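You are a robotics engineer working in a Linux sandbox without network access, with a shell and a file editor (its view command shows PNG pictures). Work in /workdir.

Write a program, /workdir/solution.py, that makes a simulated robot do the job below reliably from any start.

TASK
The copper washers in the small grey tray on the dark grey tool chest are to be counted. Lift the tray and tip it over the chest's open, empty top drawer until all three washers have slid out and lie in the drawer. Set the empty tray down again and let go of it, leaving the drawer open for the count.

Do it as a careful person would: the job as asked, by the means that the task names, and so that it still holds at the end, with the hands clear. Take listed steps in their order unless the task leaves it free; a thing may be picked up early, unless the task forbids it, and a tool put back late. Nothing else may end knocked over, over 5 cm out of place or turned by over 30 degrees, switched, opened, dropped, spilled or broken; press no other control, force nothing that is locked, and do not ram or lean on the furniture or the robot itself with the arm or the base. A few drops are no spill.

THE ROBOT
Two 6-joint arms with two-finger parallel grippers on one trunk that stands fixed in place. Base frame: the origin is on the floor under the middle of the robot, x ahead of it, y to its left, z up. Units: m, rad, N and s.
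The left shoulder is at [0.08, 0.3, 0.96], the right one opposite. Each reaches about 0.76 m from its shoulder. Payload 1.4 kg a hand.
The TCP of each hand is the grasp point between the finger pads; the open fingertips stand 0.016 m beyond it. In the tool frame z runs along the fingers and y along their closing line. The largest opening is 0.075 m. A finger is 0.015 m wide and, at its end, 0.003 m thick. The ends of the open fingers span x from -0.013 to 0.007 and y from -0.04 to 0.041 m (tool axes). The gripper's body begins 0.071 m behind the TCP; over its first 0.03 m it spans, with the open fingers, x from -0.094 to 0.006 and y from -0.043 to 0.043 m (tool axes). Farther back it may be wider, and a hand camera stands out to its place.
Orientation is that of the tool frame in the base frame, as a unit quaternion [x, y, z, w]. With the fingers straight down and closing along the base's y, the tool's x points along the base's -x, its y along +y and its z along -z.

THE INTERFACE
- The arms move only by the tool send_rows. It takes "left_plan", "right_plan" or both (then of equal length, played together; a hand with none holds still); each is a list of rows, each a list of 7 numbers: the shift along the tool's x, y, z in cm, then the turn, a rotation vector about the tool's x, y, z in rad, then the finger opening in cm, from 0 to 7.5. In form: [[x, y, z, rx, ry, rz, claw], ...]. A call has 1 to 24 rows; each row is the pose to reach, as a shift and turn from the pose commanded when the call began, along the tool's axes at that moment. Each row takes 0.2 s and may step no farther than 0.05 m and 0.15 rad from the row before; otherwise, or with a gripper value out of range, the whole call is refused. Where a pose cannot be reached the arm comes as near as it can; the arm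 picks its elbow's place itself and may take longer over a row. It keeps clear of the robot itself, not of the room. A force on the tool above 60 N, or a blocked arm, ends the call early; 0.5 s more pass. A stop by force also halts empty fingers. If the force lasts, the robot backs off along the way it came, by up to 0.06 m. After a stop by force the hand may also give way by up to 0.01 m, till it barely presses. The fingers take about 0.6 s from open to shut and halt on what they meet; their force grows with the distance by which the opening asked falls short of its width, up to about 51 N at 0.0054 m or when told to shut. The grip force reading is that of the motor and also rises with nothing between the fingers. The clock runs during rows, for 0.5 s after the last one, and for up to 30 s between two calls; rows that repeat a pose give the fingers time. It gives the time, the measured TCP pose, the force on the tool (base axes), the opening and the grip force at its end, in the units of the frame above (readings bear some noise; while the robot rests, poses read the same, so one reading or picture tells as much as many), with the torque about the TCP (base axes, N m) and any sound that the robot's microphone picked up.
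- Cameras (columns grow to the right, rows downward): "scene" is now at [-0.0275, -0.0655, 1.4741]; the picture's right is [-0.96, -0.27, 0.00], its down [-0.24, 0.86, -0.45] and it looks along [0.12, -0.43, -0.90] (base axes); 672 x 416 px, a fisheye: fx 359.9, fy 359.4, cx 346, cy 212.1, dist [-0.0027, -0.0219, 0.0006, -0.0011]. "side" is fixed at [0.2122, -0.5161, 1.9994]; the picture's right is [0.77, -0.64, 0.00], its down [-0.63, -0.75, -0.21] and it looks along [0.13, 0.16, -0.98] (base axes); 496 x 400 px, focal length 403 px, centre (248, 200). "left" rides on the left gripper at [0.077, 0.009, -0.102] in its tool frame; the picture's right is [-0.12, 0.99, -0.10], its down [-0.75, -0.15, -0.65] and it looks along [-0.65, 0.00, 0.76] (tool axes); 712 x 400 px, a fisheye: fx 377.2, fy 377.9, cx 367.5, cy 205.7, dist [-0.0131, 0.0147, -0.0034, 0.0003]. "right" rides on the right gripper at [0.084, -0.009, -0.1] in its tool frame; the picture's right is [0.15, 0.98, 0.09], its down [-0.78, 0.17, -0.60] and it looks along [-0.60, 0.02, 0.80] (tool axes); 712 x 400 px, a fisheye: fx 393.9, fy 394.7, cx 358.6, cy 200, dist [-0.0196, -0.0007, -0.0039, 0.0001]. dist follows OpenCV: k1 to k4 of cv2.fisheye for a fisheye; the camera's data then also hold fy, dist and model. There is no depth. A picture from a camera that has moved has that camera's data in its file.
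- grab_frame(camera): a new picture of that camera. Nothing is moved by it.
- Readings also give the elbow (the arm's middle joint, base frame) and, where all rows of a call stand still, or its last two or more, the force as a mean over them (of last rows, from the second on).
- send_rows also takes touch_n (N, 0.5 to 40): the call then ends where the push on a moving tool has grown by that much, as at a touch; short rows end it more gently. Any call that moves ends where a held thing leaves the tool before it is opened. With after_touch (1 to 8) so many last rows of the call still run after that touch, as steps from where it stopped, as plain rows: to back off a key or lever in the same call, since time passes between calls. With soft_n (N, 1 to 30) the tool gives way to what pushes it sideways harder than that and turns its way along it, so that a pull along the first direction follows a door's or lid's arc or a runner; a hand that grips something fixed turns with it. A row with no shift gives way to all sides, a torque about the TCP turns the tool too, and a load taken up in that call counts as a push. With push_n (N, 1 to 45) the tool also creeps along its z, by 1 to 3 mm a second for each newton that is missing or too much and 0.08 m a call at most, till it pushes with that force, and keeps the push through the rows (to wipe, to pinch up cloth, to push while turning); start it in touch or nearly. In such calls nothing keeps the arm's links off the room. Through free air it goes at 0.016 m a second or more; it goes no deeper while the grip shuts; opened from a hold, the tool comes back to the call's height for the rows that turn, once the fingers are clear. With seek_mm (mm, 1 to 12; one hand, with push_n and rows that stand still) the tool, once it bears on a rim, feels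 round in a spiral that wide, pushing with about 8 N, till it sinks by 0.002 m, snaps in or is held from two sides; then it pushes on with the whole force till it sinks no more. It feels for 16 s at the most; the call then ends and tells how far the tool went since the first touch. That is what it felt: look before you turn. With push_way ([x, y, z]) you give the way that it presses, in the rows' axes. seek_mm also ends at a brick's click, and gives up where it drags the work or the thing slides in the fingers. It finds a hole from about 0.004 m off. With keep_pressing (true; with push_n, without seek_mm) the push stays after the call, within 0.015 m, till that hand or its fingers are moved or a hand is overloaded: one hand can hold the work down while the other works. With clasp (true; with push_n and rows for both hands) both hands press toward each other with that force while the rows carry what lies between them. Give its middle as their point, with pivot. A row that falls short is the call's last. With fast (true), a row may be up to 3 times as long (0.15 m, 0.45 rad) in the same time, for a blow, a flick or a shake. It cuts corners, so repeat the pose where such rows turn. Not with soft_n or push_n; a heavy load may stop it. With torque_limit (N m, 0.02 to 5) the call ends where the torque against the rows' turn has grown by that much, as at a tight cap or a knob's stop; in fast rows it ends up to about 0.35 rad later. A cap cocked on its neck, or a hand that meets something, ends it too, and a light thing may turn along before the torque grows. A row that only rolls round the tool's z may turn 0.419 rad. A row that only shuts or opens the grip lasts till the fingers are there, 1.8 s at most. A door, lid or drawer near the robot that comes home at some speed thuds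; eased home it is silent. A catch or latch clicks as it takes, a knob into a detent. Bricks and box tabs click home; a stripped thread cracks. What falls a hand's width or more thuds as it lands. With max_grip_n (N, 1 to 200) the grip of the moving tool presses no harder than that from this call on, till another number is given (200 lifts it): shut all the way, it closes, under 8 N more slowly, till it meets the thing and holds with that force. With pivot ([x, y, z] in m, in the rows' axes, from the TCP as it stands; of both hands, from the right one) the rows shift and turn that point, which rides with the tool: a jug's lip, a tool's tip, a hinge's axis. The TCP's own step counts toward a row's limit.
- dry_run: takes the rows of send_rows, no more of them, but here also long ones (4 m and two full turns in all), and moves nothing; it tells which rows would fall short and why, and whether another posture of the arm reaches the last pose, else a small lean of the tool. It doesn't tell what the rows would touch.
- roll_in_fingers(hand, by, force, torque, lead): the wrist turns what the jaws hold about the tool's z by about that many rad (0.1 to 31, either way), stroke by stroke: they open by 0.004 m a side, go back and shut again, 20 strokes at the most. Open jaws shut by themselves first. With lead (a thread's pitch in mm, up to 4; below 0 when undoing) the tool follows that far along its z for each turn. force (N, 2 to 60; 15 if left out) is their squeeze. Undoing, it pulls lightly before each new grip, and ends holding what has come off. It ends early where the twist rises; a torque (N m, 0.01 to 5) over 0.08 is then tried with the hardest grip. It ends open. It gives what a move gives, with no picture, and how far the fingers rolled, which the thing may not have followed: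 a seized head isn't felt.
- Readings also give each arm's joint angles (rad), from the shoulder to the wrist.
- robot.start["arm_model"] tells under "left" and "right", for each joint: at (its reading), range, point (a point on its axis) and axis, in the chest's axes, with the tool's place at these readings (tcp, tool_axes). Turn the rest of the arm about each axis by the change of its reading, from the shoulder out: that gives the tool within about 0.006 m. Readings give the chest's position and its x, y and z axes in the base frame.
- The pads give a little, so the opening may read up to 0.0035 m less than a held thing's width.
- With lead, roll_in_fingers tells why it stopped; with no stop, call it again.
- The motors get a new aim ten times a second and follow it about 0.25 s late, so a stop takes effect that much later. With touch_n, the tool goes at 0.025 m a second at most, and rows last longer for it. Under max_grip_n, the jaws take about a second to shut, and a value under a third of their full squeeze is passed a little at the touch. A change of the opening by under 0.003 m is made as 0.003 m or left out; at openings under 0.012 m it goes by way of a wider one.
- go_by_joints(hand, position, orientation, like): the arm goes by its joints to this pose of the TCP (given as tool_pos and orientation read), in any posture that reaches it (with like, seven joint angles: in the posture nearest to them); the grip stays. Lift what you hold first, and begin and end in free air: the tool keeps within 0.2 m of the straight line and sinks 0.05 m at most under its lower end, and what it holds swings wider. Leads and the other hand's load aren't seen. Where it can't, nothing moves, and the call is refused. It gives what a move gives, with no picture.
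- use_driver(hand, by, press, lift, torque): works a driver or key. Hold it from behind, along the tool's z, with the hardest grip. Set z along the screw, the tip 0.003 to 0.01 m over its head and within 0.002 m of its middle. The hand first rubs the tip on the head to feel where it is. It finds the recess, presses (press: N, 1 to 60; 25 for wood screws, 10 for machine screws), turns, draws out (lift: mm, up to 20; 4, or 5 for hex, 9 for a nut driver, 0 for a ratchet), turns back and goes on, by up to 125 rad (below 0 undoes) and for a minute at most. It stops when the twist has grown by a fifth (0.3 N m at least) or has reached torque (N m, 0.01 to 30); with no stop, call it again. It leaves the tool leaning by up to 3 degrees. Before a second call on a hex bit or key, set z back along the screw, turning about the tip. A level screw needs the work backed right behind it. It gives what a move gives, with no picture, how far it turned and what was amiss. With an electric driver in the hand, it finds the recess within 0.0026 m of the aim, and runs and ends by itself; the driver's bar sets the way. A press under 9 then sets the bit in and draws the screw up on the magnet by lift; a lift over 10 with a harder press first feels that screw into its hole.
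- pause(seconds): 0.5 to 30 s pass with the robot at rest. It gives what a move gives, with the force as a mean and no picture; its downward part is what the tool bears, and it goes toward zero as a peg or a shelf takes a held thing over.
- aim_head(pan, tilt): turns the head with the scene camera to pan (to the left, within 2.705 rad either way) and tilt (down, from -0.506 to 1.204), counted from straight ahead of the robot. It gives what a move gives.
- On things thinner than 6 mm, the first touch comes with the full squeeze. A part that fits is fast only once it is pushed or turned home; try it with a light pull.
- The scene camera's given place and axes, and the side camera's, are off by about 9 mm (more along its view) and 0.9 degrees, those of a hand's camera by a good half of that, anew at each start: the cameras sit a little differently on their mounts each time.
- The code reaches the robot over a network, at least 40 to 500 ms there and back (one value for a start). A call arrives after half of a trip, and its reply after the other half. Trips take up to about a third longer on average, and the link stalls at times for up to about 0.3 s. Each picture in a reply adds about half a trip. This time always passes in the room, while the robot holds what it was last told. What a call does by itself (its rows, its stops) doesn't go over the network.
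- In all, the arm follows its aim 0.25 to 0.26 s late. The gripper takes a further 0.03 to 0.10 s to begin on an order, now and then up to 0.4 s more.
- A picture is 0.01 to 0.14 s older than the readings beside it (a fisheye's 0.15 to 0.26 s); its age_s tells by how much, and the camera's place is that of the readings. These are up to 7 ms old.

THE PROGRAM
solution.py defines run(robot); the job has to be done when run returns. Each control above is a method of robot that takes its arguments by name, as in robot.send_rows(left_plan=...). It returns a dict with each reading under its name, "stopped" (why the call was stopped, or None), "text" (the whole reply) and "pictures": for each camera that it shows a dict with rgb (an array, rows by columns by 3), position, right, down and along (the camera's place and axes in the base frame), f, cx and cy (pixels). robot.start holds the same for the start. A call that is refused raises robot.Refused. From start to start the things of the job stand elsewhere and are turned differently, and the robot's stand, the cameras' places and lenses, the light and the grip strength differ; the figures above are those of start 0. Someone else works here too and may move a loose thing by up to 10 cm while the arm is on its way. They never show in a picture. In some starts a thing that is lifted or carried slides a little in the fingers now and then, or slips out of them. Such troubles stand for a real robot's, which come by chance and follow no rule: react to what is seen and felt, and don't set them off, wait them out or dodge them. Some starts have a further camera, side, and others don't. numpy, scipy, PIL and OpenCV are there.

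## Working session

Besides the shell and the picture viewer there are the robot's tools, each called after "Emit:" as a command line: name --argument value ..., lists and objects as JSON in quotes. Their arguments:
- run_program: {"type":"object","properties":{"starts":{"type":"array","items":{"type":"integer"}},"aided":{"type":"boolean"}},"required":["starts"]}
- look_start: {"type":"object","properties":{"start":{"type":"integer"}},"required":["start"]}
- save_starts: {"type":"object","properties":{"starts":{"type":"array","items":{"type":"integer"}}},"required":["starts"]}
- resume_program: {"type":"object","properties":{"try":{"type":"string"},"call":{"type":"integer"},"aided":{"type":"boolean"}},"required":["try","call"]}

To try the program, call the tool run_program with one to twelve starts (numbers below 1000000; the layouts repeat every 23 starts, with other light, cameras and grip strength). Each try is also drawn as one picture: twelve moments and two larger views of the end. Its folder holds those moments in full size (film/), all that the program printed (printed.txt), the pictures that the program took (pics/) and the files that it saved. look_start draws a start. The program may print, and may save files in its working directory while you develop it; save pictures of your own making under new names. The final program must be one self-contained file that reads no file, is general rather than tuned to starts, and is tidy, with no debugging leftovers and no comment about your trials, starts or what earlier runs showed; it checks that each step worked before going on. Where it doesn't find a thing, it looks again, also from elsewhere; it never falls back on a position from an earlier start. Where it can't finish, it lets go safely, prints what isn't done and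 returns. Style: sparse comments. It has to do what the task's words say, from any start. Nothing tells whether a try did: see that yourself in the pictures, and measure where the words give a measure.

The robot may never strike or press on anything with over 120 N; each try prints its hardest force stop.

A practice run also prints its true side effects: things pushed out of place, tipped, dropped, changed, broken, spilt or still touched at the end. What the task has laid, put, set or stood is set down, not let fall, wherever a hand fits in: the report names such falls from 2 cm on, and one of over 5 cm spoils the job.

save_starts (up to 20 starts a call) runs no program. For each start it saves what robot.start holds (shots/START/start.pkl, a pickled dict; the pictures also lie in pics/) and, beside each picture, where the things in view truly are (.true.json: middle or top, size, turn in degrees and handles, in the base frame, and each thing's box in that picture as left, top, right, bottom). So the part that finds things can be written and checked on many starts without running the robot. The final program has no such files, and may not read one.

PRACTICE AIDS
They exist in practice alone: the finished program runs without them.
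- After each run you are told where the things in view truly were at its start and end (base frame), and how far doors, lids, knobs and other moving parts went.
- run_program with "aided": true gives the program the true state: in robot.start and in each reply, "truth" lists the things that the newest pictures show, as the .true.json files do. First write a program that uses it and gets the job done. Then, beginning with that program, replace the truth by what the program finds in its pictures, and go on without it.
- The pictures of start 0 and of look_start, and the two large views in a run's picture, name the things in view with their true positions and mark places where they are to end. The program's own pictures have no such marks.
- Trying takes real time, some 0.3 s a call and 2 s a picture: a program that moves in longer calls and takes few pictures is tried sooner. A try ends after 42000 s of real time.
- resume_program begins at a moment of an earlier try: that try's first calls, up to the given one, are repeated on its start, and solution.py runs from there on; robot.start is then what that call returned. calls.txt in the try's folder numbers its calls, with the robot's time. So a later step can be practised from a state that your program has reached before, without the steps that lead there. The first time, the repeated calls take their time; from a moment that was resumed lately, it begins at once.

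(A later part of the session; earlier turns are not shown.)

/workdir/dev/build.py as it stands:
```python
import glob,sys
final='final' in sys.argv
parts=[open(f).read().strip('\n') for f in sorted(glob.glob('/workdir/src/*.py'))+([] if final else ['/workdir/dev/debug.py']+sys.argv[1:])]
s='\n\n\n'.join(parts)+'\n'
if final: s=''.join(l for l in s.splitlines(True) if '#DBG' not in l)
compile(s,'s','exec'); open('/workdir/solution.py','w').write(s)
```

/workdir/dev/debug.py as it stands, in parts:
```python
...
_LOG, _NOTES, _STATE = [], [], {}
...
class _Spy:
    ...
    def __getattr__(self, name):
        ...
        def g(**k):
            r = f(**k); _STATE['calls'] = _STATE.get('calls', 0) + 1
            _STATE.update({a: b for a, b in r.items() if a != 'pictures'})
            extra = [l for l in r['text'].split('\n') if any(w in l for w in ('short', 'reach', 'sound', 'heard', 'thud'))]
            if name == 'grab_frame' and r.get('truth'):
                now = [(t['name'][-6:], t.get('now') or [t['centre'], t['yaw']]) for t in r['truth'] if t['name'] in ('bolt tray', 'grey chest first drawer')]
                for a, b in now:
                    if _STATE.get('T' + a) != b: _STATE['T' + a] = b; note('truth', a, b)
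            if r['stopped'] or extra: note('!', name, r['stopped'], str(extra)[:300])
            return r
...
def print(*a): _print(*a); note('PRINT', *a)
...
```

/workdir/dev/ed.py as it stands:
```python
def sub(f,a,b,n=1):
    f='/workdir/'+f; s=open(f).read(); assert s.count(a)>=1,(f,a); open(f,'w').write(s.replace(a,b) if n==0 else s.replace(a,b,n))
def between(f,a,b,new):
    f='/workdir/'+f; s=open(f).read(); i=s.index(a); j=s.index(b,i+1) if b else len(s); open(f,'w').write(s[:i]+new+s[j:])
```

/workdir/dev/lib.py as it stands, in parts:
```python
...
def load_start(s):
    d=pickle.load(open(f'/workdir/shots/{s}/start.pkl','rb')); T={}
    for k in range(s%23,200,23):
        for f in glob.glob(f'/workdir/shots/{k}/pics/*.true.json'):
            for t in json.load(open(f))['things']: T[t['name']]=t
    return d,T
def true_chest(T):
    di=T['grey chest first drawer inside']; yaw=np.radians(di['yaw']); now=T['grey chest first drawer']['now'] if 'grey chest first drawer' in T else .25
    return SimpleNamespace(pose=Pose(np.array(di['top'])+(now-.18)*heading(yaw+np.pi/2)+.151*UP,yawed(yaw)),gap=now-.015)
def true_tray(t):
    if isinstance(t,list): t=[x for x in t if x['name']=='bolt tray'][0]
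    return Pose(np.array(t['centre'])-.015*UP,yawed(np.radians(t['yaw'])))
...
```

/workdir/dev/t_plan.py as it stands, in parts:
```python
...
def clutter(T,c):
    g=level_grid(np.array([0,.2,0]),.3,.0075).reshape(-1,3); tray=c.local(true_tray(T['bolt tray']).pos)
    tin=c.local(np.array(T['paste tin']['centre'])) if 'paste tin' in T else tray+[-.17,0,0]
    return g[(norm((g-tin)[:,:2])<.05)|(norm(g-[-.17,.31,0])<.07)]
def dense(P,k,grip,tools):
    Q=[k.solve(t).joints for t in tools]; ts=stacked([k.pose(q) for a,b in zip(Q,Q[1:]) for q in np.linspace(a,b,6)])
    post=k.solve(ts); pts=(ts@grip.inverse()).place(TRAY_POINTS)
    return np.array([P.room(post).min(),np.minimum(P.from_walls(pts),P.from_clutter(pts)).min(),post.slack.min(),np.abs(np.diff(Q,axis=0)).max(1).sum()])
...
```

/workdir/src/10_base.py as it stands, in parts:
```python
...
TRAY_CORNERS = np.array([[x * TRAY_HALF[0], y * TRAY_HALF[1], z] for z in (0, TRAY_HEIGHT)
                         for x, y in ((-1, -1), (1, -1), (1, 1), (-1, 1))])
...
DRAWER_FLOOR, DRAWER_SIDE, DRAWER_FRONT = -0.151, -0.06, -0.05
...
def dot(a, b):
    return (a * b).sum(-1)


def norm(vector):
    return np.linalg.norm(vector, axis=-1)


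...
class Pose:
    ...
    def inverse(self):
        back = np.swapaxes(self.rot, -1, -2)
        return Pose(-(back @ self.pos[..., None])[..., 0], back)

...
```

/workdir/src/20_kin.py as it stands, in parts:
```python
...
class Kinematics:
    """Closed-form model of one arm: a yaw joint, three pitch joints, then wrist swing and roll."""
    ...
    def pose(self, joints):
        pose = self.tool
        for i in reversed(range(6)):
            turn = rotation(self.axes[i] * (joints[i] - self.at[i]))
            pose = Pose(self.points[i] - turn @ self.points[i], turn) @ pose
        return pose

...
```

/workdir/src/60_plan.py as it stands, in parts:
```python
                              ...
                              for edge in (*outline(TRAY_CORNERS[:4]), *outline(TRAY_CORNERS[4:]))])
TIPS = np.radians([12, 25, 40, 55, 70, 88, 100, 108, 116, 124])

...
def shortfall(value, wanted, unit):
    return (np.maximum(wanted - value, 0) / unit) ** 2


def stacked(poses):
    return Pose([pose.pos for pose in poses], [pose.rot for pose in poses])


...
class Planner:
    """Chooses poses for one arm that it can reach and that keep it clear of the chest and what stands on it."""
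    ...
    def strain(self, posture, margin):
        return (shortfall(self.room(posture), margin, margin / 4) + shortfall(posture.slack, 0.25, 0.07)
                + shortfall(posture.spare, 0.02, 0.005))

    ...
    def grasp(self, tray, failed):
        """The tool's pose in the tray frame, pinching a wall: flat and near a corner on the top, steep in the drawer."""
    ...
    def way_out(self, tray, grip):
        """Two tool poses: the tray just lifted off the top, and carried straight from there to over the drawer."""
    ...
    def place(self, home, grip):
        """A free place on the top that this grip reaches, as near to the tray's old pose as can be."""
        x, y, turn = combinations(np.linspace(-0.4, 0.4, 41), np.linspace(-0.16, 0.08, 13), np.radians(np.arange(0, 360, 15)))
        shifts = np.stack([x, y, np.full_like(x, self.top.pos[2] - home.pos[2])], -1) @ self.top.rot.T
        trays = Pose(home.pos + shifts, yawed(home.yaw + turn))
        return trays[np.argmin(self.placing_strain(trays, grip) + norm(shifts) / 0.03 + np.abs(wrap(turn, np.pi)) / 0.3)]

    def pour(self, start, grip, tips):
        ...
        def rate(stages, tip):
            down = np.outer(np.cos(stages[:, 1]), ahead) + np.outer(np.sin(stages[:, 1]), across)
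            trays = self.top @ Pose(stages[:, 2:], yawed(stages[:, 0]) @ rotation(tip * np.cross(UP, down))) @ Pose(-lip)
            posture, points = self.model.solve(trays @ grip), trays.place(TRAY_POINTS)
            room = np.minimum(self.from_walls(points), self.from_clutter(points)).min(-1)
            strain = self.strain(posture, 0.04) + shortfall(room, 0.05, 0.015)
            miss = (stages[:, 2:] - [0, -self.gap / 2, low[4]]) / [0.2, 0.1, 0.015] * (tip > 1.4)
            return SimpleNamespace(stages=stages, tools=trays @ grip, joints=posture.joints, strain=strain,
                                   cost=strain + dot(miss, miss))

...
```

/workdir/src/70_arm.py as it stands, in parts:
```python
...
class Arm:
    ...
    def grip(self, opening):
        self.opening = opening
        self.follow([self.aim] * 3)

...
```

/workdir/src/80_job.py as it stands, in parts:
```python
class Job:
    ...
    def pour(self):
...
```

```bash
cd /workdir && python -c "import mujoco; print(mujoco.__version__)"; python - <<'E'
import json,glob
seen=set()
for f in sorted(glob.glob('shots/*/pics/*.true.json')):
    for t in json.load(open(f))['things']:
        if t['name'] in('sealing washer','bolt tray'):
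            k=(t['name'],str(t.get('size')))
            if k not in seen: seen.add(k); print(f,t)
E
cd dev; cat > t_slant.py <<'E'
from t_plan import *
for s in range(23):
    d,T=load_start(s); c=true_chest(T); tray=true_tray(T['bolt tray'])
    Ps=[Planner(Kinematics(d,h),c.pose,c.gap,clutter(T,c.pose)) for h in('left','right')]
    G=[P.grasp(tray,[]) for P in Ps]; i=np.argmin([g.cost for g in G]); P,g=Ps[i],G[i]; k=P.model
    up,out=P.way_out(tray,g.grip); po=P.pour(out,g.grip,TIPS)
    tr=stacked(po.tools)@g.grip.inverse(); down=-tr.rot[:,2,:]
    print(s,'LR'[i],np.round(1000*g.grip.pos[:2]),'slant',np.degrees(np.arctan2(abs(down[:,1]),abs(down[:,0]))).round(),'low',(1000*(tr.place(TRAY_CORNERS)[...,2].min(-1)-c.pose.pos[2]-DRAWER_FLOOR)).round()[4:],po.strain.round(1),po.cost.round(1),dense(P,k,g.grip,[out,*po.tools]))
E
python t_slant.py | tr -d .
```

```text
3.10.0
shots/0/pics/000_left.true.json {'name': 'bolt tray', 'centre': [0.303, -0.782, 0.858], 'size': [0.13, 0.1, 0.03], 'yaw': -90.0, 'tilt': 0, 'foot_top_z': [0.843, 0.873]}
shots/0/pics/000_left.true.json {'name': 'sealing washer', 'centre': [0.303, -0.762, 0.849], 'size': [0.029, 0.029, 0.003], 'yaw': -90.0, 'tilt': 0, 'foot_top_z': [0.847, 0.85]}
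shots/0/pics/000_left.true.json {'name': 'sealing washer', 'centre': [0.283, -0.802, 0.849], 'size': [0.035, 0.035, 0.003], 'yaw': -90.0, 'tilt': 0, 'foot_top_z': [0.847, 0.85]}
0 R [-33 -48] slant [67 74 68 61 52 43 40 37 34 28] low [66 40 40 40 40 41] 00 22 [0033 0041 0332 1662]
1 L [-33 -48] slant [37 53 58 57 53 47 44 41 38 34] low [43 39 40 40 40 40] 00 20 [005  0025 029  1415]
2 R [-33 -48] slant [42 60 62 60 55 38 36 33 28 19] low [115  41  40  40  40  40] 01 26 [004  003  0379 1767]
3 L [-33 -48] slant [51 58 63 62 58 51 49 47 43 35] low [52 39 40 40 41 49] 06 49 [0034 0029 0227 1963]
4 R [-33 -48] slant [42 60 61 59 53 35 27 19 11  6] low [116  41  41  40  40  40] 03 39 [004  0031 0416 1885]
5 R [-33 -48] slant [38 53 54 51 46 25 15  9  6  6] low [124  41  42  40  42  42] 04 52 [0044 0025 0417 2018]
6 R [-33 -48] slant [60 71 70 66 62 55 51 47 42 34] low [54 39 40 40 40 40] 00 15 [004  0032 0285 1529]
7 L [-33 -48] slant [50 57 56 53 48 39 36 33 29 22] low [69 40 40 40 40 40] 00 26 [0039 0035 0374 1598]
8 L [-33 -48] slant [ 6  6  6  6  6  6  7 11 17 19] low [30 39 40 40 40 47] 02 63 [0036 0047 0255 3155]
9 L [-33 -48] slant [42 58 62 59 53 38 29 26 22 17] low [81 40 40 40 40 40] 01 28 [0039 0029 0388 1643]
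10 R [-33 -48] slant [53 70 71 68 62 49 45 41 38 33] low [96 39 40 40 40 40] 00 19 [0045 003  0321 1729]
11 R [-26 -48] slant [76 75 71 66 59 40 35 33 32 49] low [112  40  42  53  65  47] 46 154 [0015 0023 0245 2968]
12 L [-33 -48] slant [48 66 65 62 56 50 46 44 41 36] low [50 39 40 40 40 40] 00 19 [0045 0028 0275 1393]
13 R [-33 -48] slant [48 64 64 60 54 39 32 27 23 19] low [109  41  40  40  40  40] 01 33 [0039 0032 0379 1879]
14 L [-33 -48] slant [71 67 65 61 57 52 49 47 43 39] low [38 39 40 40 40 40] 00 19 [0039 0031 0249 1473]
15 R [-33 -48] slant [38 56 58 58 55 49 46 43 40 36] low [44 39 40 40 40 40] 00 18 [0052 0024 028  1499]
16 R [-33 -48] slant [50 65 66 64 59 52 48 43 38 30] low [45 39 40 40 40 41] 00 17 [004  0027 0315 1522]
17 R [-33 -48] slant [59 73 72 69 64 55 51 48 44 38] low [62 39 40 40 41 40] 00 17 [004  0032 0271 1669]
18 L [-33 -48] slant [51 58 60 59 55 50 47 45 41 35] low [36 39 40 40 40 49] 05 45 [0035 0029 0223 1969]
19 R [-33 -48] slant [45 64 67 65 58 50 47 44 41 36] low [55 39 40 40 40 40] 00 19 [0055 0028 0296 1567]
20 L [-33 -48] slant [55 62 59 53 45 19 11  7 12 21] low [113  42  41  40  43  42] 05 52 [0027 0028 0334 2002]
21 R [-33 -48] slant [53 61 63 60 57 52 48 46 42 38] low [46 39 40 40 40 40] 00 18 [0039 0029 0259 146 ]
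22 R [-33 -48] slant [36 57 61 59 55 38 34 31 27 24] low [117  40  40  40  40  41] 02 31 [0057 0031 0362 1767]
```

```bash
cd /workdir/dev && cat > sim.py <<'E'
"""A toy model of my own (tray, three discs, drawer) to compare ways of tipping."""
import mujoco, numpy as np, sys
from scipy.spatial.transform import Rotation as R
from multiprocessing import Pool
UP=np.array([0,0,1.])
def model(mu,ring):
    def washer(r):
        if not ring: return f'<geom type="cylinder" size="{r} .0015" density="6000"/>'
        n=12; return ''.join(f'<geom type="box" size="{.0032} {r*np.tan(np.pi/n)*.98} .0015" pos="{(r-.0035)*np.cos(a)} {(r-.0035)*np.sin(a)} 0" euler="0 0 {np.degrees(a)}" density="8000"/>' for a in np.arange(n)*2*np.pi/n)
    ws=''.join(f'<body><freejoint/>{washer(r)}</body>' for r in(.0145,.0145,.0175))
    walls=''.join(f'<geom type="box" size="{s}" pos="{p}"/>' for s,p in[(".065 .05 .002","0 0 .002"),(".065 .0015 .015","0 .0485 .015"),(".065 .0015 .015","0 -.0485 .015"),(".0015 .05 .015",".0635 0 .015"),(".0015 .05 .015","-.0635 0 .015")])
    dr=''.join(f'<geom type="box" size="{s}" pos="{p}"/>' for s,p in[(".3 .3 .01","0 0 -.01"),(".3 .01 .05","0 .25 .04"),(".3 .01 .05","0 -.25 .04"),(".01 .3 .05",".25 0 .04"),(".01 .3 .05","-.25 0 .04")])
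    return mujoco.MjModel.from_xml_string(f'''<mujoco><option timestep=".002" cone="elliptic" impratio="10" integrator="implicitfast"/><default><geom friction="{mu} .005 .0001" solref=".006 1"/></default>
<worldbody>{dr}<body name="m" mocap="true"/><body name="t" gravcomp="1"><freejoint/><inertial pos="0 0 0" mass="2" diaginertia=".01 .01 .01"/>{walls}</body>{ws}</worldbody><equality><weld body1="m" body2="t" solref=".03 1"/></equality></mujoco>''')
def pose(tip,slant,h,xy=(0,0)):
    down=np.array([np.cos(slant),np.sin(slant),0]); rot=R.from_rotvec(tip*np.cross(UP,down))
    return np.array([*xy,h])-rot.apply([.065,.05,.03]),rot
def trial(args):
    keys,seed,ring=args; rnd=np.random.default_rng(seed); m=model(rnd.uniform(.3,.7),ring); d=mujoco.MjData(m)
    keys=np.array(keys,float); err=R.from_rotvec(rnd.normal(size=3)*.035); dh=rnd.normal()*.005
    def at(t):
        k=[np.interp(t,keys[:,0],keys[:,i]) for i in range(1,keys.shape[1])]
        p,r=pose(np.radians(k[0]),np.radians(k[1]),0); return err.apply(p)+[*(np.array(k[3:5] or [0,0])/1000),k[2]/1000+dh],err*r
    ts=np.arange(0,keys[-1,0]+1,.02); P=[at(t) for t in ts]
    p,r=P[0]; q=np.roll(r.as_quat(),1); d.qpos[:7]=[*p,*q]
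    for i,w in enumerate([(-.02,0),(.02,.018),(.02,-.02)]): d.qpos[7+7*i:14+7*i]=[*(p+r.apply([*(w+rnd.normal(size=2)*.001),.0057])),*q]
    for p,r in P:
        d.mocap_pos[0]=p; d.mocap_quat[0]=np.roll(r.as_quat(),1); mujoco.mj_step(m,d,10)
    mujoco.mj_step(m,d,1500)
    nz=np.abs(d.xmat[3:6,8]); pos=d.xpos[3:6]
    return (nz<.7).sum(),np.linalg.norm(pos[:,:2],axis=1).max(),(pos[:,2]>.03).sum()
def std(s0,s1,h,slow=1):
    return [(0,0,s0,120),(1,25,s0,110),(2,55,s0,90),(3,88,(s0+s1)/2 if 0 else s1,h+3),(3.7,88,s1,h+3)]+[(3.7+slow*a,b,s1,h) for a,b in[(.4,100),(1.1,100),(1.5,108),(2.2,108),(2.6,116),(3.3,116),(3.7,124),(5.5,124),(6.5,88)]]+[(5.7+slow*6.5,20,s0,120)]
def rate(name,keys,n=60,ring=0):
    o=np.array(pool.map(trial,[(keys,i,ring) for i in range(n)]))
    print(name,'edge %.2f  far %.2f  med %.0f  left %.2f'%((o[:,0]>0).mean(),(o[:,1]>.13).mean(),1000*np.median(o[:,1]),(o[:,2]>0).mean()),flush=True)
pool=Pool(2)
E
cat > s1.py <<'E'
from sim import *
import time
for h in(40,25,15):
  for s in(0,6,15,30,45,75,90):
    t=time.time(); rate(f'h{h} slant{s}',std(55,s,h))
print(time.time()-t)
E
timeout 570 python s1.py
```

```text
h40 slant0 edge 0.08  far 0.15  med 74  left 0.07
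h40 slant6 edge 0.10  far 0.18  med 61  left 0.02
h40 slant15 edge 0.03  far 0.12  med 66  left 0.02
h40 slant30 edge 0.02  far 0.17  med 65  left 0.00
h40 slant45 edge 0.05  far 0.22  med 75  left 0.00
h40 slant75 edge 0.03  far 0.18  med 72  left 0.00
h40 slant90 edge 0.02  far 0.13  med 80  left 0.02
h25 slant0 edge 0.12  far 0.12  med 69  left 0.08
h25 slant6 edge 0.08  far 0.15  med 61  left 0.03
h25 slant15 edge 0.05  far 0.12  med 62  left 0.00
h25 slant30 edge 0.05  far 0.15  med 58  left 0.00
h25 slant45 edge 0.03  far 0.15  med 68  left 0.00
h25 slant75 edge 0.05  far 0.25  med 65  left 0.00
h25 slant90 edge 0.03  far 0.10  med 88  left 0.03
h15 slant0 edge 0.15  far 0.07  med 72  left 0.13
h15 slant6 edge 0.12  far 0.18  med 69  left 0.07
h15 slant15 edge 0.08  far 0.12  med 71  left 0.02
h15 slant30 edge 0.07  far 0.15  med 57  left 0.00
h15 slant45 edge 0.05  far 0.23  med 73  left 0.00
h15 slant75 edge 0.07  far 0.20  med 66  left 0.00
h15 slant90 edge 0.13  far 0.05  med 71  left 0.10
15.418174505233765
```

```bash
cd /workdir/dev && sed -i 's/rnd.uniform(.3,.7)/rnd.uniform(.25,.55)/' sim.py && cat > s1.py <<'E'
from sim import *
import time
for ring in(0,1):
 for h in(40,20,8):
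  for s0,s in((6,6),(55,6),(55,40),(90,90),(80,80)):
    rate(f'ring{ring} h{h} slant{s0},{s}',std(s0,s,h),40,ring)
E
timeout 570 python s1.py
```

```text
ring0 h40 slant6,6 edge 0.03  far 0.05  med 61  left 0.00
ring0 h40 slant55,6 edge 0.07  far 0.17  med 73  left 0.00
ring0 h40 slant55,40 edge 0.07  far 0.15  med 67  left 0.00
ring0 h40 slant90,90 edge 0.03  far 0.12  med 113  left 0.00
ring0 h40 slant80,80 edge 0.03  far 0.05  med 73  left 0.00
ring0 h20 slant6,6 edge 0.00  far 0.03  med 63  left 0.00
ring0 h20 slant55,6 edge 0.03  far 0.17  med 67  left 0.00
ring0 h20 slant55,40 edge 0.07  far 0.10  med 68  left 0.00
ring0 h20 slant90,90 edge 0.03  far 0.05  med 97  left 0.00
ring0 h20 slant80,80 edge 0.00  far 0.05  med 70  left 0.00
ring0 h8 slant6,6 edge 0.00  far 0.03  med 62  left 0.00
ring0 h8 slant55,6 edge 0.12  far 0.23  med 72  left 0.05
ring0 h8 slant55,40 edge 0.03  far 0.07  med 77  left 0.00
ring0 h8 slant90,90 edge 0.15  far 0.05  med 106  left 0.15
ring0 h8 slant80,80 edge 0.03  far 0.10  med 71  left 0.00
ring1 h40 slant6,6 edge 0.00  far 0.00  med 74  left 0.00
ring1 h40 slant55,6 edge 0.03  far 0.00  med 55  left 0.00
ring1 h40 slant55,40 edge 0.05  far 0.03  med 58  left 0.00
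ring1 h40 slant90,90 edge 0.00  far 0.03  med 90  left 0.00
ring1 h40 slant80,80 edge 0.00  far 0.00  med 76  left 0.00
ring1 h20 slant6,6 edge 0.00  far 0.00  med 69  left 0.00
ring1 h20 slant55,6 edge 0.03  far 0.00  med 55  left 0.00
ring1 h20 slant55,40 edge 0.07  far 0.00  med 49  left 0.00
ring1 h20 slant90,90 edge 0.00  far 0.00  med 87  left 0.00
ring1 h20 slant80,80 edge 0.00  far 0.00  med 74  left 0.00
ring1 h8 slant6,6 edge 0.03  far 0.00  med 68  left 0.03
ring1 h8 slant55,6 edge 0.15  far 0.00  med 53  left 0.12
```

```bash
cd /workdir/dev && python - <<'E'
from ed import *
sub('dev/sim.py','''        if not ring: return''','''        if ring==2: return f'<geom type="cylinder" size="{r} .0015" density="6000" condim="6" friction="{mu} .001 .0002"/>'
        if ring==3: return f'<geom type="mesh" mesh="w{r}" density="6000"/>'
        if not ring: return''')
sub('dev/sim.py','''    ws=''.join''','''    ms=''.join(f'<mesh name="w{r}" vertex="'+' '.join(f'{r*np.cos(a)} {r*np.sin(a)} {z}' for a in np.arange(20)*np.pi/10 for z in(-.0015,.0015))+'"/>' for r in(.0145,.0175))
    ws=''.join''')
sub('dev/sim.py','<worldbody>','<asset>{ms}</asset><worldbody>')
E
cat > s1.py <<'E'
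from sim import *
import time
for ring in(0,2,3):
 for h in(40,22):
  for s0,s in((6,6),(15,15),(55,6),(55,40),(45,45),(60,60),(70,70),(80,80),(80,45),(90,90)):
    rate(f'ring{ring} h{h} slant{s0},{s}',std(s0,s,h),200,ring)
E
timeout 570 python s1.py
```

```text
ring0 h40 slant6,6 edge 0.01  far 0.07  med 63  left 0.00
ring0 h40 slant15,15 edge 0.01  far 0.06  med 53  left 0.00
ring0 h40 slant55,6 edge 0.04  far 0.10  med 69  left 0.00
ring0 h40 slant55,40 edge 0.04  far 0.17  med 72  left 0.00
ring0 h40 slant45,45 edge 0.06  far 0.10  med 67  left 0.00
ring0 h40 slant60,60 edge 0.04  far 0.30  med 85  left 0.00
ring0 h40 slant70,70 edge 0.03  far 0.14  med 61  left 0.00
ring0 h40 slant80,80 edge 0.01  far 0.03  med 68  left 0.00
ring0 h40 slant80,45 edge 0.03  far 0.40  med 114  left 0.00
ring0 h40 slant90,90 edge 0.04  far 0.14  med 103  left 0.00
```

```bash
cd /workdir/dev && python - <<'E'
from ed import *
between('dev/sim.py','def pose(','def std(','''from functools import lru_cache
model=lru_cache(None)(model)
def trial(args,trace=False):
    keys,seed,ring=args; rnd=np.random.default_rng(seed); m=model(round(rnd.uniform(.25,.55),1),ring); d=mujoco.MjData(m)
    keys=np.array(keys,float); err=R.from_rotvec(rnd.normal(size=3)*.035); dh=rnd.normal()*.005
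    ts=np.arange(0,keys[-1,0]+.5,.02); k=[np.interp(ts,keys[:,0],keys[:,i]) for i in range(1,keys.shape[1])]+[0*ts]*2
    tip,sl=np.radians(k[:2]); rot=err*R.from_rotvec(tip[:,None]*np.c_[-np.sin(sl),np.cos(sl),0*sl])
    P=np.c_[k[3],k[4],k[2]]/1000+dh*UP-rot.apply([.065,.05,.03]); Q=np.roll(rot.as_quat(),1,1)
    d.qpos[:7]=[*P[0],*Q[0]]
    for i,w in enumerate([(-.02,0),(.02,.018),(.02,-.02)]): d.qpos[7+7*i:14+7*i]=[*(P[0]+rot[0].apply([*(w+rnd.normal(size=2)*.001),.0057])),*Q[0]]
    for j,(p,q) in enumerate(zip(P,Q)):
        d.mocap_pos[0]=p; d.mocap_quat[0]=q; mujoco.mj_step(m,d,10)
        if trace and j%5==0: print('%.1f %3d'%(ts[j],k[0][j]),*[(1000*rot[j].inv().apply(x-p)).round() for x in d.xpos[3:6]],np.degrees(np.arccos(np.abs(d.xmat[3:6,8]))).round(),(1000*d.xpos[3:6,2]).round())
    for _ in range(12):
        if np.abs(d.qvel[6:]).max()>.05: mujoco.mj_step(m,d,200)
    nz=np.abs(d.xmat[3:6,8]); pos=d.xpos[3:6]
    return (nz<.7).sum(),np.linalg.norm(pos[:,:2]-np.median(pos[:,:2],0),axis=1).max(),(pos[:,2]>.03).sum()
''')
sub('dev/sim.py','(o[:,1]>.13)','(o[:,1]>.1)')
E
cat > s1.py <<'E'
from sim import *
import time
for ring in(0,2,3,1):
    t=time.time(); rate(f'ring{ring}',std(55,40,40),60,ring); print(time.time()-t)
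E
timeout 570 python s1.py
```

```text
ring0 edge 0.03  far 0.15  med 47  left 0.00
14.723844289779663
ring2 edge 0.12  far 0.28  med 56  left 0.00
19.318440437316895
ring3 edge 0.03  far 0.05  med 42  left 0.00
11.904295682907104
ring1 edge 0.12  far 0.00  med 36  left 0.00
42.57135462760925
```

```bash
cd /workdir/dev && cat > s1.py <<'E'
from sim import *
for ring in(2,):
 for h in(40,22):
  for s0,s in((8,8),(15,15),(55,15),(55,40),(45,45),(70,70),(80,80),(84,84)):
    rate(f'ring{ring} h{h} slant{s0},{s}',std(s0,s,h),100,ring)
E
timeout 570 python s1.py
```

```text
ring2 h40 slant8,8 edge 0.01  far 0.00  med 36  left 0.00
ring2 h40 slant15,15 edge 0.00  far 0.00  med 32  left 0.00
ring2 h40 slant55,15 edge 0.05  far 0.05  med 36  left 0.02
ring2 h40 slant55,40 edge 0.10  far 0.25  med 51  left 0.00
ring2 h40 slant45,45 edge 0.13  far 0.11  med 47  left 0.02
ring2 h40 slant70,70 edge 0.04  far 0.25  med 44  left 0.00
ring2 h40 slant80,80 edge 0.09  far 0.09  med 35  left 0.00
ring2 h40 slant84,84 edge 0.01  far 0.05  med 35  left 0.00
ring2 h22 slant8,8 edge 0.02  far 0.02  med 35  left 0.00
ring2 h22 slant15,15 edge 0.00  far 0.01  med 33  left 0.00
ring2 h22 slant55,15 edge 0.06  far 0.05  med 35  left 0.01
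ring2 h22 slant55,40 edge 0.07  far 0.21  med 40  left 0.00
ring2 h22 slant45,45 edge 0.08  far 0.05  med 47  left 0.01
ring2 h22 slant70,70 edge 0.09  far 0.28  med 56  left 0.00
ring2 h22 slant80,80 edge 0.06  far 0.05  med 54  left 0.00
ring2 h22 slant84,84 edge 0.04  far 0.04  med 42  left 0.00
```

```bash
cd /workdir/dev && cat > s1.py <<'E'
from sim import *
def sched(s,h=40):
    T=[0,.5,1,1.5,2,2.5,3,3.7,4.1,4.8,5.2,5.9,6.3,7,7.4,9.2,10,11.5]; tips=[0,12,25,40,55,70,88,88,100,100,108,108,116,116,124,124,88,20]
    return [(t,a,np.interp(a,[40,60,88,124],s),np.interp(a,[0,88],[120,h])) for t,a in zip(T,tips)]
if __name__=='__main__':
 for s in([12,12,12,12],[12,40,12,12],[12,20,20,20],[12,30,30,20],[12,30,30,30],[12,40,45,35],[20,20,20,20],[25,25,25,25],[30,30,30,20],[30,30,15,15],[84,84,84,84],[84,70,60,45],[55,55,45,35]):
    rate(f'{s}',sched(s),120,2)
E
timeout 578 python s1.py
```

```text
[12, 12, 12, 12] edge 0.02  far 0.03  med 33  left 0.00
[12, 40, 12, 12] edge 0.03  far 0.04  med 32  left 0.00
[12, 20, 20, 20] edge 0.03  far 0.07  med 34  left 0.00
[12, 30, 30, 20] edge 0.03  far 0.05  med 52  left 0.00
[12, 30, 30, 30] edge 0.04  far 0.10  med 57  left 0.00
[12, 40, 45, 35] edge 0.05  far 0.02  med 55  left 0.03
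[20, 20, 20, 20] edge 0.06  far 0.06  med 34  left 0.00
[25, 25, 25, 25] edge 0.06  far 0.06  med 48  left 0.00
[30, 30, 30, 20] edge 0.07  far 0.06  med 49  left 0.01
[30, 30, 15, 15] edge 0.03  far 0.03  med 33  left 0.00
[84, 84, 84, 84] edge 0.02  far 0.04  med 35  left 0.00
[84, 70, 60, 45] edge 0.12  far 0.57  med 135  left 0.00
[55, 55, 45, 35] edge 0.10  far 0.36  med 61  left 0.00
```

```bash
cd /workdir && cp -r src dev/src_bak2 && cd dev && python - <<'E'
from ed import *
sub('src/60_plan.py','''            return SimpleNamespace(stages=stages, tools=trays @ grip, joints=posture.joints, strain=strain,
                                   cost=strain + dot(miss, miss))''','''            askew = shortfall(0.2, stages[:, 1], ASKEW[0] if tip < 0.75 else ASKEW[1] if tip < 1.4 else ASKEW[2])
            return SimpleNamespace(stages=stages, tools=trays @ grip, joints=posture.joints, strain=strain,
                                   cost=strain + askew + dot(miss, miss))''')
sub('src/60_plan.py','''TIPS = np''','''ASKEW = [0.2, 0.6, 0.2]
TIPS = np''')
sub('dev/t_slant.py','for s in range(23):','ASKEW[:]=map(float,sys.argv[1:4])\nfor s in range(23):')
E
python t_slant.py .2 .6 .2 | sed 's/0\././g; s/\. / /g'
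```

```text
0 R [-33 -48.] slant [ 6 11 12 19 18 14 12 12 12 12.] low [3 39 4 4 4 4.] .0 4.2 [.034 .036 .409 2.159]
1 L [-33 -48.] slant [11 12 12 18 17 14 12 12 12 12.] low [3 39 4 4 4 42.] .0 3.5 [.039 .025 .402 2.03 ]
2 R [-33 -48.] slant [12 12 12 21 21 14 12 12 11 12.] low [49 39 4 4 4 41.] .0 4.7 [.04  .035 .401 2.327]
3 L [-33 -48.] slant [ 6  6  6  6  6  6  9 12 13 15.] low [3 39 4 4 43 48.] .9 7.2 [.033 .039 .292 2.842]
4 R [-33 -48.] slant [12 12 12 21 21 15 12 11  9  9.] low [63 39 4 4 4 4.] .1 5.3 [.04  .036 .41  2.355]
5 R [-33 -48.] slant [12 12 13 24 23 13  8  6  6  6.] low [86 4 4 41 42 43.] .3 6.2 [.04  .038 .415 2.424]
6 R [-33 -48.] slant [1  6  6  6  6  6  6  7 1 11.] low [3 39 4 4 4 4.] .0 2.6 [.039 .029 .493 1.929]
7 L [-33 -48.] slant [11 12 12 18 18 14 12 12 12  9.] low [38 39 4 4 4 42.] .0 4.5 [.04  .034 .374 2.019]
8 L [-33 -48.] slant [ 6  6  6  6  6  6  6  8 11 13.] low [3 39 4 4 4 47.] .1 6.5 [.036 .047 .281 3.236]
9 L [-33 -48.] slant [11 12 12 2 18 13 12 12 12  9.] low [45 39 4 4 4 4.] .0 4.3 [.038 .031 .411 2.137]
10 R [-33 -48.] slant [11 12 13 2 19 14 12 12 12 1.] low [3 39 4 4 4 41.] .0 4.3 [.04  .033 .406 2.335]
11 R [-26 -48.] slant [11 12 13 23 24 16 15 18 19 2.] low [8 39 45 55 67 82.] 3.4 26.0 [.022 .045 .248 3.096]
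12 L [-33 -48.] slant [12 12 12 17 17 14 12 12 12 1.] low [3 39 41 4 4 41.] .0 3.4 [.039 .028 .407 2.026]
13 R [-33 -48.] slant [12 12 13 23 22 15 13 12 12 11.] low [6 39 4 4 4 4.] .0 5.4 [.04  .037 .403 2.463]
14 L [-33 -48.] slant [12 12 12 16 16 14 13 12 12 12.] low [3 39 4 4 4 41.] .0 3.6 [.039 .038 .403 2.151]
15 R [-33 -48.] slant [11 12 12 18 17 14 12 12 12 12.] low [3 39 4 4 4 41.] .0 3.8 [.034 .03  .402 2.188]
16 R [-33 -48.] slant [11  6  6  6  6  6  6  7  9 11.] low [3 39 4 4 4 4.] .0 3.0 [.039 .029 .344 2.063]
17 R [-33 -48.] slant [1  6  6  6  6  6  6  7 1 12.] low [3 39 4 4 4 41.] .0 3.1 [.04  .033 .316 2.211]
18 L [-33 -48.] slant [ 6  6  6  6  6  6  7  8 13 12.] low [3 39 4 4 41 45.] .1 6.1 [.036 .045 .262 2.858]
19 R [-33 -48.] slant [12 11 12 2 17 14 12 11 1  9.] low [3 39 4 4 4 4.] .0 4.0 [.041 .033 .411 2.281]
20 L [-33 -48.] slant [12 12 12 2 18 12  8  6  6 1.] low [59 39 4 41 42 42.] .4 5.7 [.027 .033 .334 2.139]
21 R [-33 -48.] slant [12 12 12 16 16 14 12 12 12 12.] low [3 39 4 4 4 41.] .0 3.5 [.04  .029 .408 2.065]
22 R [-33 -48.] slant [11 12 12 22 21 15 12 12 11 11.] low [63 39 4 4 4 4.] .0 5.0 [.041 .037 .403 2.42 ]
```

```bash
cd /workdir/dev && python - <<'E'
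from ed import *
sub('dev/debug.py','''                for a, b in now:''','''                floor = [t['top'][2] for t in r['truth'] if t['name'] == 'grey chest first drawer inside']
                if floor: _STATE['floor'] = floor[0]
                w = [t['centre'] + [t.get('tilt', 0)] for t in r['truth'] if t['name'] == 'sealing washer']
                if w: now.append(('washers', w))
                for a, b in now:''')
E
python build.py
cat > s2.py <<'E'
from sim import *
S=[12,20,13,12]
def sched(fin,h=40,back=0):
    T=[0,.5,1,1.5,2,2.5,3]+[3+a for a,b in fin]; tips=[0,12,25,40,55,70,88]+[b for a,b in fin]
    T+=[T[-1]+.8,T[-1]+2]; tips+=[88,30]
    return [(t,a,np.interp(a,[40,60,88,124],S),np.interp(a,[0,88],[120,h]),np.interp(a,[95,124],[0,back]),0) for t,a in zip(T,tips)]
step=[(.7,88),(1.1,100),(1.8,100),(2.2,108),(2.9,108),(3.3,116),(4,116),(4.4,124),(6.2,124)]
for name,k in dict(step=sched(step),step20=sched(step,20),step28=sched(step,28),step55=sched(step,55),quick=sched([(1,124),(3,124)]),quick25=sched([(1,124),(3,124)],25),two=sched([(.4,102),(1.2,102),(1.8,124),(3.6,124)]),two25=sched([(.4,102),(1.2,102),(1.8,124),(3.6,124)],25),slow=sched([(4,124),(5.5,124)]),slow25=sched([(4,124),(5.5,124)],25)).items():
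    rate(name,k,300,2)
E
nohup python s2.py > s2.txt 2>&1 &
```

```text
(no output)
```

Emit:
run_program --starts '[113,115,112,114,103,100]' --aided true

```text
start 113: the program ran to its end; ended at 114 s after 74 calls; force stops 0; side effects: none; picture: runs/018_start113/film.png
truly, at the start (base frame, m): bolt tray middle [0.235, -0.862, 0.858], turned -93.0 degrees; grey chest first drawer inside top [0.191, -0.635, 0.692], turned -161.0 degrees; sealing washer middle [0.236, -0.842, 0.849], turned -93.0 degrees; sealing washer middle [0.251, -0.883, 0.849], turned -93.0 degrees; sealing washer middle [0.213, -0.881, 0.849], turned -93.0 degrees; grey chest first drawer middle [0.178, -0.596, 0.718], slid to 0.2973 (shut 0.0, open 0.312)
truly, at the end (base frame, m): bolt tray middle [0.24, -0.875, 0.858], turned -93.0 degrees; grey chest first drawer inside top [0.191, -0.635, 0.692], turned -161.0 degrees; sealing washer middle [0.276, -0.693, 0.694], turned -114.0 degrees; sealing washer middle [0.233, -0.523, 0.694], turned -105.0 degrees; sealing washer middle [0.355, -0.597, 0.694], turned 12.0 degrees; grey chest first drawer middle [0.178, -0.596, 0.718], slid to 0.2973 (shut 0.0, open 0.312)
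truly, parts that move: grey chest first drawer slides from 0 (shut) to 312 (open) mm: 297.3 at the start, 297.3 to 297.3 on the way, 297.3 at the end; grey chest third drawer slides from 0 (shut) to 312 (open) mm: 0 at the start, 0 to 0 on the way, 0 at the end
The tray stands empty on the chest; 3 of 3 washers are in sight in the drawer.

start 115: the program ran to its end; ended at 110 s after 74 calls; force stops 0; side effects: none; picture: runs/018_start115/film.png
truly, at the start (base frame, m): bolt tray middle [0.303, -0.782, 0.858], turned -90.0 degrees; grey chest first drawer inside top [0.324, -0.59, 0.692], turned -158.0 degrees; sealing washer middle [0.303, -0.762, 0.849], turned -90.0 degrees; sealing washer middle [0.321, -0.802, 0.849], turned -90.0 degrees; sealing washer middle [0.283, -0.802, 0.849], turned -90.0 degrees; grey chest first drawer middle [0.309, -0.552, 0.718], slid to 0.262 (shut 0.0, open 0.312)
truly, at the end (base frame, m): bolt tray middle [0.311, -0.804, 0.858], turned -90.0 degrees; grey chest first drawer inside top [0.324, -0.59, 0.692], turned -158.0 degrees; sealing washer middle [0.338, -0.544, 0.694], turned -81.0 degrees; sealing washer middle [0.307, -0.539, 0.694], turned -95.0 degrees; sealing washer middle [0.358, -0.562, 0.696], turned 23.0 degrees; grey chest first drawer middle [0.309, -0.552, 0.718], slid to 0.262 (shut 0.0, open 0.312)
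truly, parts that move: grey chest first drawer slides from 0 (shut) to 312 (open) mm: 262 at the start, 262 to 262 on the way, 262 at the end; grey chest second drawer slides from 0 (shut) to 312 (open) mm: 47.2 at the start, 47.2 to 47.2 on the way, 47.2 at the end; grey chest third drawer slides from 0 (shut) to 312 (open) mm: 37.7 at the start, 37.7 to 37.7 on the way, 37.7 at the end
The tray stands empty on the chest; 3 of 3 washers are in sight in the drawer.

start 112: the program ran to its end; ended at 125 s after 81 calls; force stops 0; side effects: none; picture: runs/018_start112/film.png
truly, at the start (base frame, m): bolt tray middle [0.373, 0.72, 0.864], turned 44.0 degrees; grey chest first drawer inside top [0.269, 0.608, 0.698], turned -24.0 degrees; sealing washer middle [0.359, 0.706, 0.854], turned 44.0 degrees; sealing washer middle [0.375, 0.746, 0.854], turned 44.0 degrees; sealing washer middle [0.402, 0.719, 0.854], turned 44.0 degrees; grey chest first drawer middle [0.252, 0.57, 0.723], slid to 0.22 (shut 0.0, open 0.312); paste tin middle [0.221, 0.832, 0.897], turned -45.0 degrees; balance weight middle [0.625, -0.314, 0.795], turned -34.0 degrees; balancer main switch middle [0.573, -0.392, 0.649], turned to 0.0 degrees (shut 0.0, open 90.0); grey chest second drawer middle [0.34, 0.772, 0.623], slid to 0.0 (shut 0.0, open 0.312); balance weight middle [0.725, -0.38, 0.795], turned -34.0 degrees; pliers middle [0.784, -0.252, 0.794], turned 36.0 degrees; wax tub middle [0.246, 1.028, 0.894], turned -17.0 degrees; grey chest third drawer middle [0.34, 0.772, 0.523], slid to 0.0 (shut 0.0, open 0.312)
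truly, at the end (base frame, m): bolt tray middle [0.388, 0.739, 0.864], turned 42.0 degrees; grey chest first drawer inside top [0.269, 0.608, 0.698], turned -24.0 degrees; sealing washer middle [0.201, 0.555, 0.701], turned -126.0 degrees; sealing washer middle [0.201, 0.471, 0.699], turned -155.0 degrees; sealing washer middle [0.175, 0.562, 0.699], turned 155.0 degrees; grey chest first drawer middle [0.252, 0.57, 0.723], slid to 0.22 (shut 0.0, open 0.312)
truly, parts that move: grey chest first drawer slides from 0 (shut) to 312 (open) mm: 220 at the start, 220 to 220 on the way, 220 at the end; balancer main switch turns from 0 (shut) to 90 (open) degrees: 0 at the start, 0 to 0 on the way, 0 at the end; grey chest second drawer slides from 0 (shut) to 312 (open) mm: 0 at the start, 0 to 0 on the way, 0 at the end; grey chest third drawer slides from 0 (shut) to 312 (open) mm: 0 at the start, 0 to 0 on the way, 0 at the end
The tray stands empty on the chest; 3 of 3 washers are in sight in the drawer.

start 114: the program ran to its end; ended at 131 s after 74 calls; force stops 0; side effects: none; picture: runs/018_start114/film.png
truly, at the start (base frame, m): bolt tray middle [0.695, -0.041, 0.855], turned 7.0 degrees; grey chest first drawer inside top [0.525, -0.042, 0.689], turned -61.0 degrees; sealing washer middle [0.675, -0.043, 0.845], turned 7.0 degrees; sealing washer middle [0.713, -0.021, 0.845], turned 7.0 degrees; sealing washer middle [0.717, -0.059, 0.845], turned 7.0 degrees; paste tin middle [0.561, 0.178, 0.9], turned -5.0 degrees; grey chest first drawer middle [0.489, -0.062, 0.715], slid to 0.2367 (shut 0.0, open 0.312); wax tub middle [0.745, 0.296, 0.885], turned -54.0 degrees
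truly, at the end (base frame, m): bolt tray middle [0.708, -0.036, 0.855], turned 7.0 degrees; grey chest first drawer inside top [0.525, -0.042, 0.689], turned -61.0 degrees; sealing washer middle [0.448, -0.025, 0.69], turned -172.0 degrees; sealing washer middle [0.383, -0.035, 0.69], turned 24.0 degrees; sealing washer middle [0.444, 0.056, 0.69], turned -28.0 degrees; paste tin middle [0.561, 0.178, 0.9], turned -5.0 degrees; rag tub middle [0.235, 0.819, 1.045], turned -18.0 degrees; red chest first drawer middle [0.118, 0.722, 0.834], slid to 0.0 (shut 0.0, open 0.328)
truly, parts that move: grey chest first drawer slides from 0 (shut) to 312 (open) mm: 236.7 at the start, 236.7 to 236.7 on the way, 236.7 at the end; red chest first drawer slides from 0 (shut) to 328 (open) mm: 0 at the start, 0 to 0 on the way, 0 at the end; grey chest second drawer slides from 0 (shut) to 312 (open) mm: 45.4 at the start, 45.4 to 45.4 on the way, 45.4 at the end; grey chest third drawer slides from 0 (shut) to 312 (open) mm: 0 at the start, 0 to 0 on the way, 0 at the end
The tray stands empty on the chest; 3 of 3 washers are in sight in the drawer.

start 103: the program ran to its end; ended at 133 s after 81 calls; force stops 0; side effects: none; picture: runs/018_start103/film.png
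truly, at the start (base frame, m): bolt tray middle [0.765, -0.228, 0.86], turned -40.0 degrees; grey chest first drawer inside top [0.683, -0.087, 0.694], turned -108.0 degrees; sealing washer middle [0.75, -0.215, 0.851], turned -40.0 degrees; sealing washer middle [0.792, -0.227, 0.851], turned -40.0 degrees; sealing washer middle [0.767, -0.256, 0.851], turned -40.0 degrees; grey chest first drawer middle [0.644, -0.075, 0.72], slid to 0.22 (shut 0.0, open 0.312)
truly, at the end (base frame, m): bolt tray middle [0.777, -0.222, 0.86], turned -40.0 degrees; grey chest first drawer inside top [0.683, -0.087, 0.694], turned -108.0 degrees; sealing washer middle [0.551, -0.061, 0.696], turned -157.0 degrees; sealing washer middle [0.526, -0.107, 0.696], turned 114.0 degrees; sealing washer middle [0.581, -0.097, 0.696], turned 130.0 degrees
truly, parts that move: grey chest first drawer slides from 0 (shut) to 312 (open) mm: 220 at the start, 220 to 220 on the way, 220 at the end; grey chest second drawer slides from 0 (shut) to 312 (open) mm: 0 at the start, 0 to 0 on the way, 0 at the end; grey chest third drawer slides from 0 (shut) to 312 (open) mm: 46.9 at the start, 46.9 to 46.9 on the way, 46.9 at the end
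Stopped because the right arm fell short of its goal. Not done: the last check.

start 100: the program ran to its end; ended at 130 s after 82 calls; force stops 0; side effects: none; picture: runs/018_start100/film.png
truly, at the start (base frame, m): bolt tray middle [0.346, 0.708, 0.859], turned 89.0 degrees; grey chest first drawer inside top [0.355, 0.493, 0.693], turned 21.0 degrees; sealing washer middle [0.345, 0.688, 0.849], turned 89.0 degrees; sealing washer middle [0.328, 0.728, 0.849], turned 89.0 degrees; sealing washer middle [0.366, 0.728, 0.849], turned 89.0 degrees; paste tin middle [0.092, 0.602, 0.904], turned 9.0 degrees; wax tub middle [0.068, 0.855, 0.889], turned 44.0 degrees; grey chest first drawer middle [0.37, 0.455, 0.718], slid to 0.2863 (shut 0.0, open 0.312)
truly, at the end (base frame, m): 
truly, parts that move: grey chest first drawer slides from 0 (shut) to 312 (open) mm: 286.3 at the start, 286.3 to 286.3 on the way, 286.3 at the end; grey chest third drawer slides from 0 (shut) to 312 (open) mm: 0 at the start, 0 to 0 on the way, 0 at the end
The tray stands empty on the chest; 3 of 3 washers are in sight in the drawer.
```

```bash
cd /workdir && cut -c1-330 runs/018_start103/notes.txt | tail -22; tail -14 runs/018_start103/calls.txt; tail -4 runs/018_start100/notes.txt; cat dev/s2.txt
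```

```text
36 t58 shut 0.002 [4.7 -4.01 1.2]
40 t62 truth t tray [[0.765 -0.221 0.902] -39]
40 t62 truth washers [[0.75 -0.209 0.893 1] [0.792 -0.22 0.892 1] [0.768 -0.25 0.893 1]]
40 t62 held [0.824 0.824] [29.1 48.9 22.7] 66
43 t66 truth t tray [[0.62 -0.175 0.918] -39]
43 t66 truth washers [[0.605 -0.163 0.908 2] [0.647 -0.174 0.908 2] [0.623 -0.203 0.909 2]]
43 t66 held [0.773 0.773] [28.6 49.2 23.1] 66.2
43 t66 pour 3.28 23.4
54 t92 truth t tray [[0.623 -0.042 0.925] 31]
54 t92 truth washers [[0.551 -0.061 0.696 180] [0.526 -0.107 0.696 0] [0.581 -0.097 0.696 0]]
54 t92 show 0.503 [-0.021 0.008 0.000] 0
56 t93 held [0.745 0.745] [29.5 49.6 22.4] 65.9
60 t100 truth t tray [[0.759 -0.22 0.914] -39]
60 t100 held [0.818 0.818] [28.8 49 23.6] 66.8
64 t105 down [3.27 2.28 -0.14] -7.43
65 t106 down [6.57 1.58 -0.040] -19.5
71 t114 truth t tray [[0.777 -0.222 0.86] -40]
71 t114 sight 0.922 [0.793 -0.21 0.867] [142 4.13] 0
71 t114 true [0.77 -0.209 0.848]
76 t122 count [[0.039 -0.065 0.003]]
78 t126 ! send_rows None ['right hand out of reach, approached as far as the arm can: row 1 (row 1: joint 4 at its end (1 is at the shoulder); short by 0.008 m and 0.052 rad)']
81 t133 PRINT Stopped because the right arm fell short of its goal. Not done: the last check.
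68 110.7 s send_rows
69 113.4 s send_rows
70 114.3 s send_rows
71 114.4 s grab_frame
72 118.8 s send_rows
73 119.7 s go_by_joints
74 120.8 s aim_head
75 122.0 s pause
76 122.2 s grab_frame
77 125.6 s send_rows
78 126.5 s send_rows
79 128.1 s send_rows
80 131.6 s send_rows
81 132.6 s go_by_joints
72 t112 sight 0.84 [0.356 0.738 0.852] [88.8 3.29] 0
72 t112 true [0.347 0.721 0.845]
82 t130 count [[-0.078 -0.026 0.003] [-0.024 -0.026 0.003] [-0.137 -0.148 0.003]]
82 t130 PRINT The tray stands empty on the chest; 3 of 3 washers are in sight in the drawer.
step edge 0.02  far 0.01  med 33  left 0.00
step20 edge 0.01  far 0.01  med 32  left 0.01
step28 edge 0.01  far 0.00  med 33  left 0.00
```

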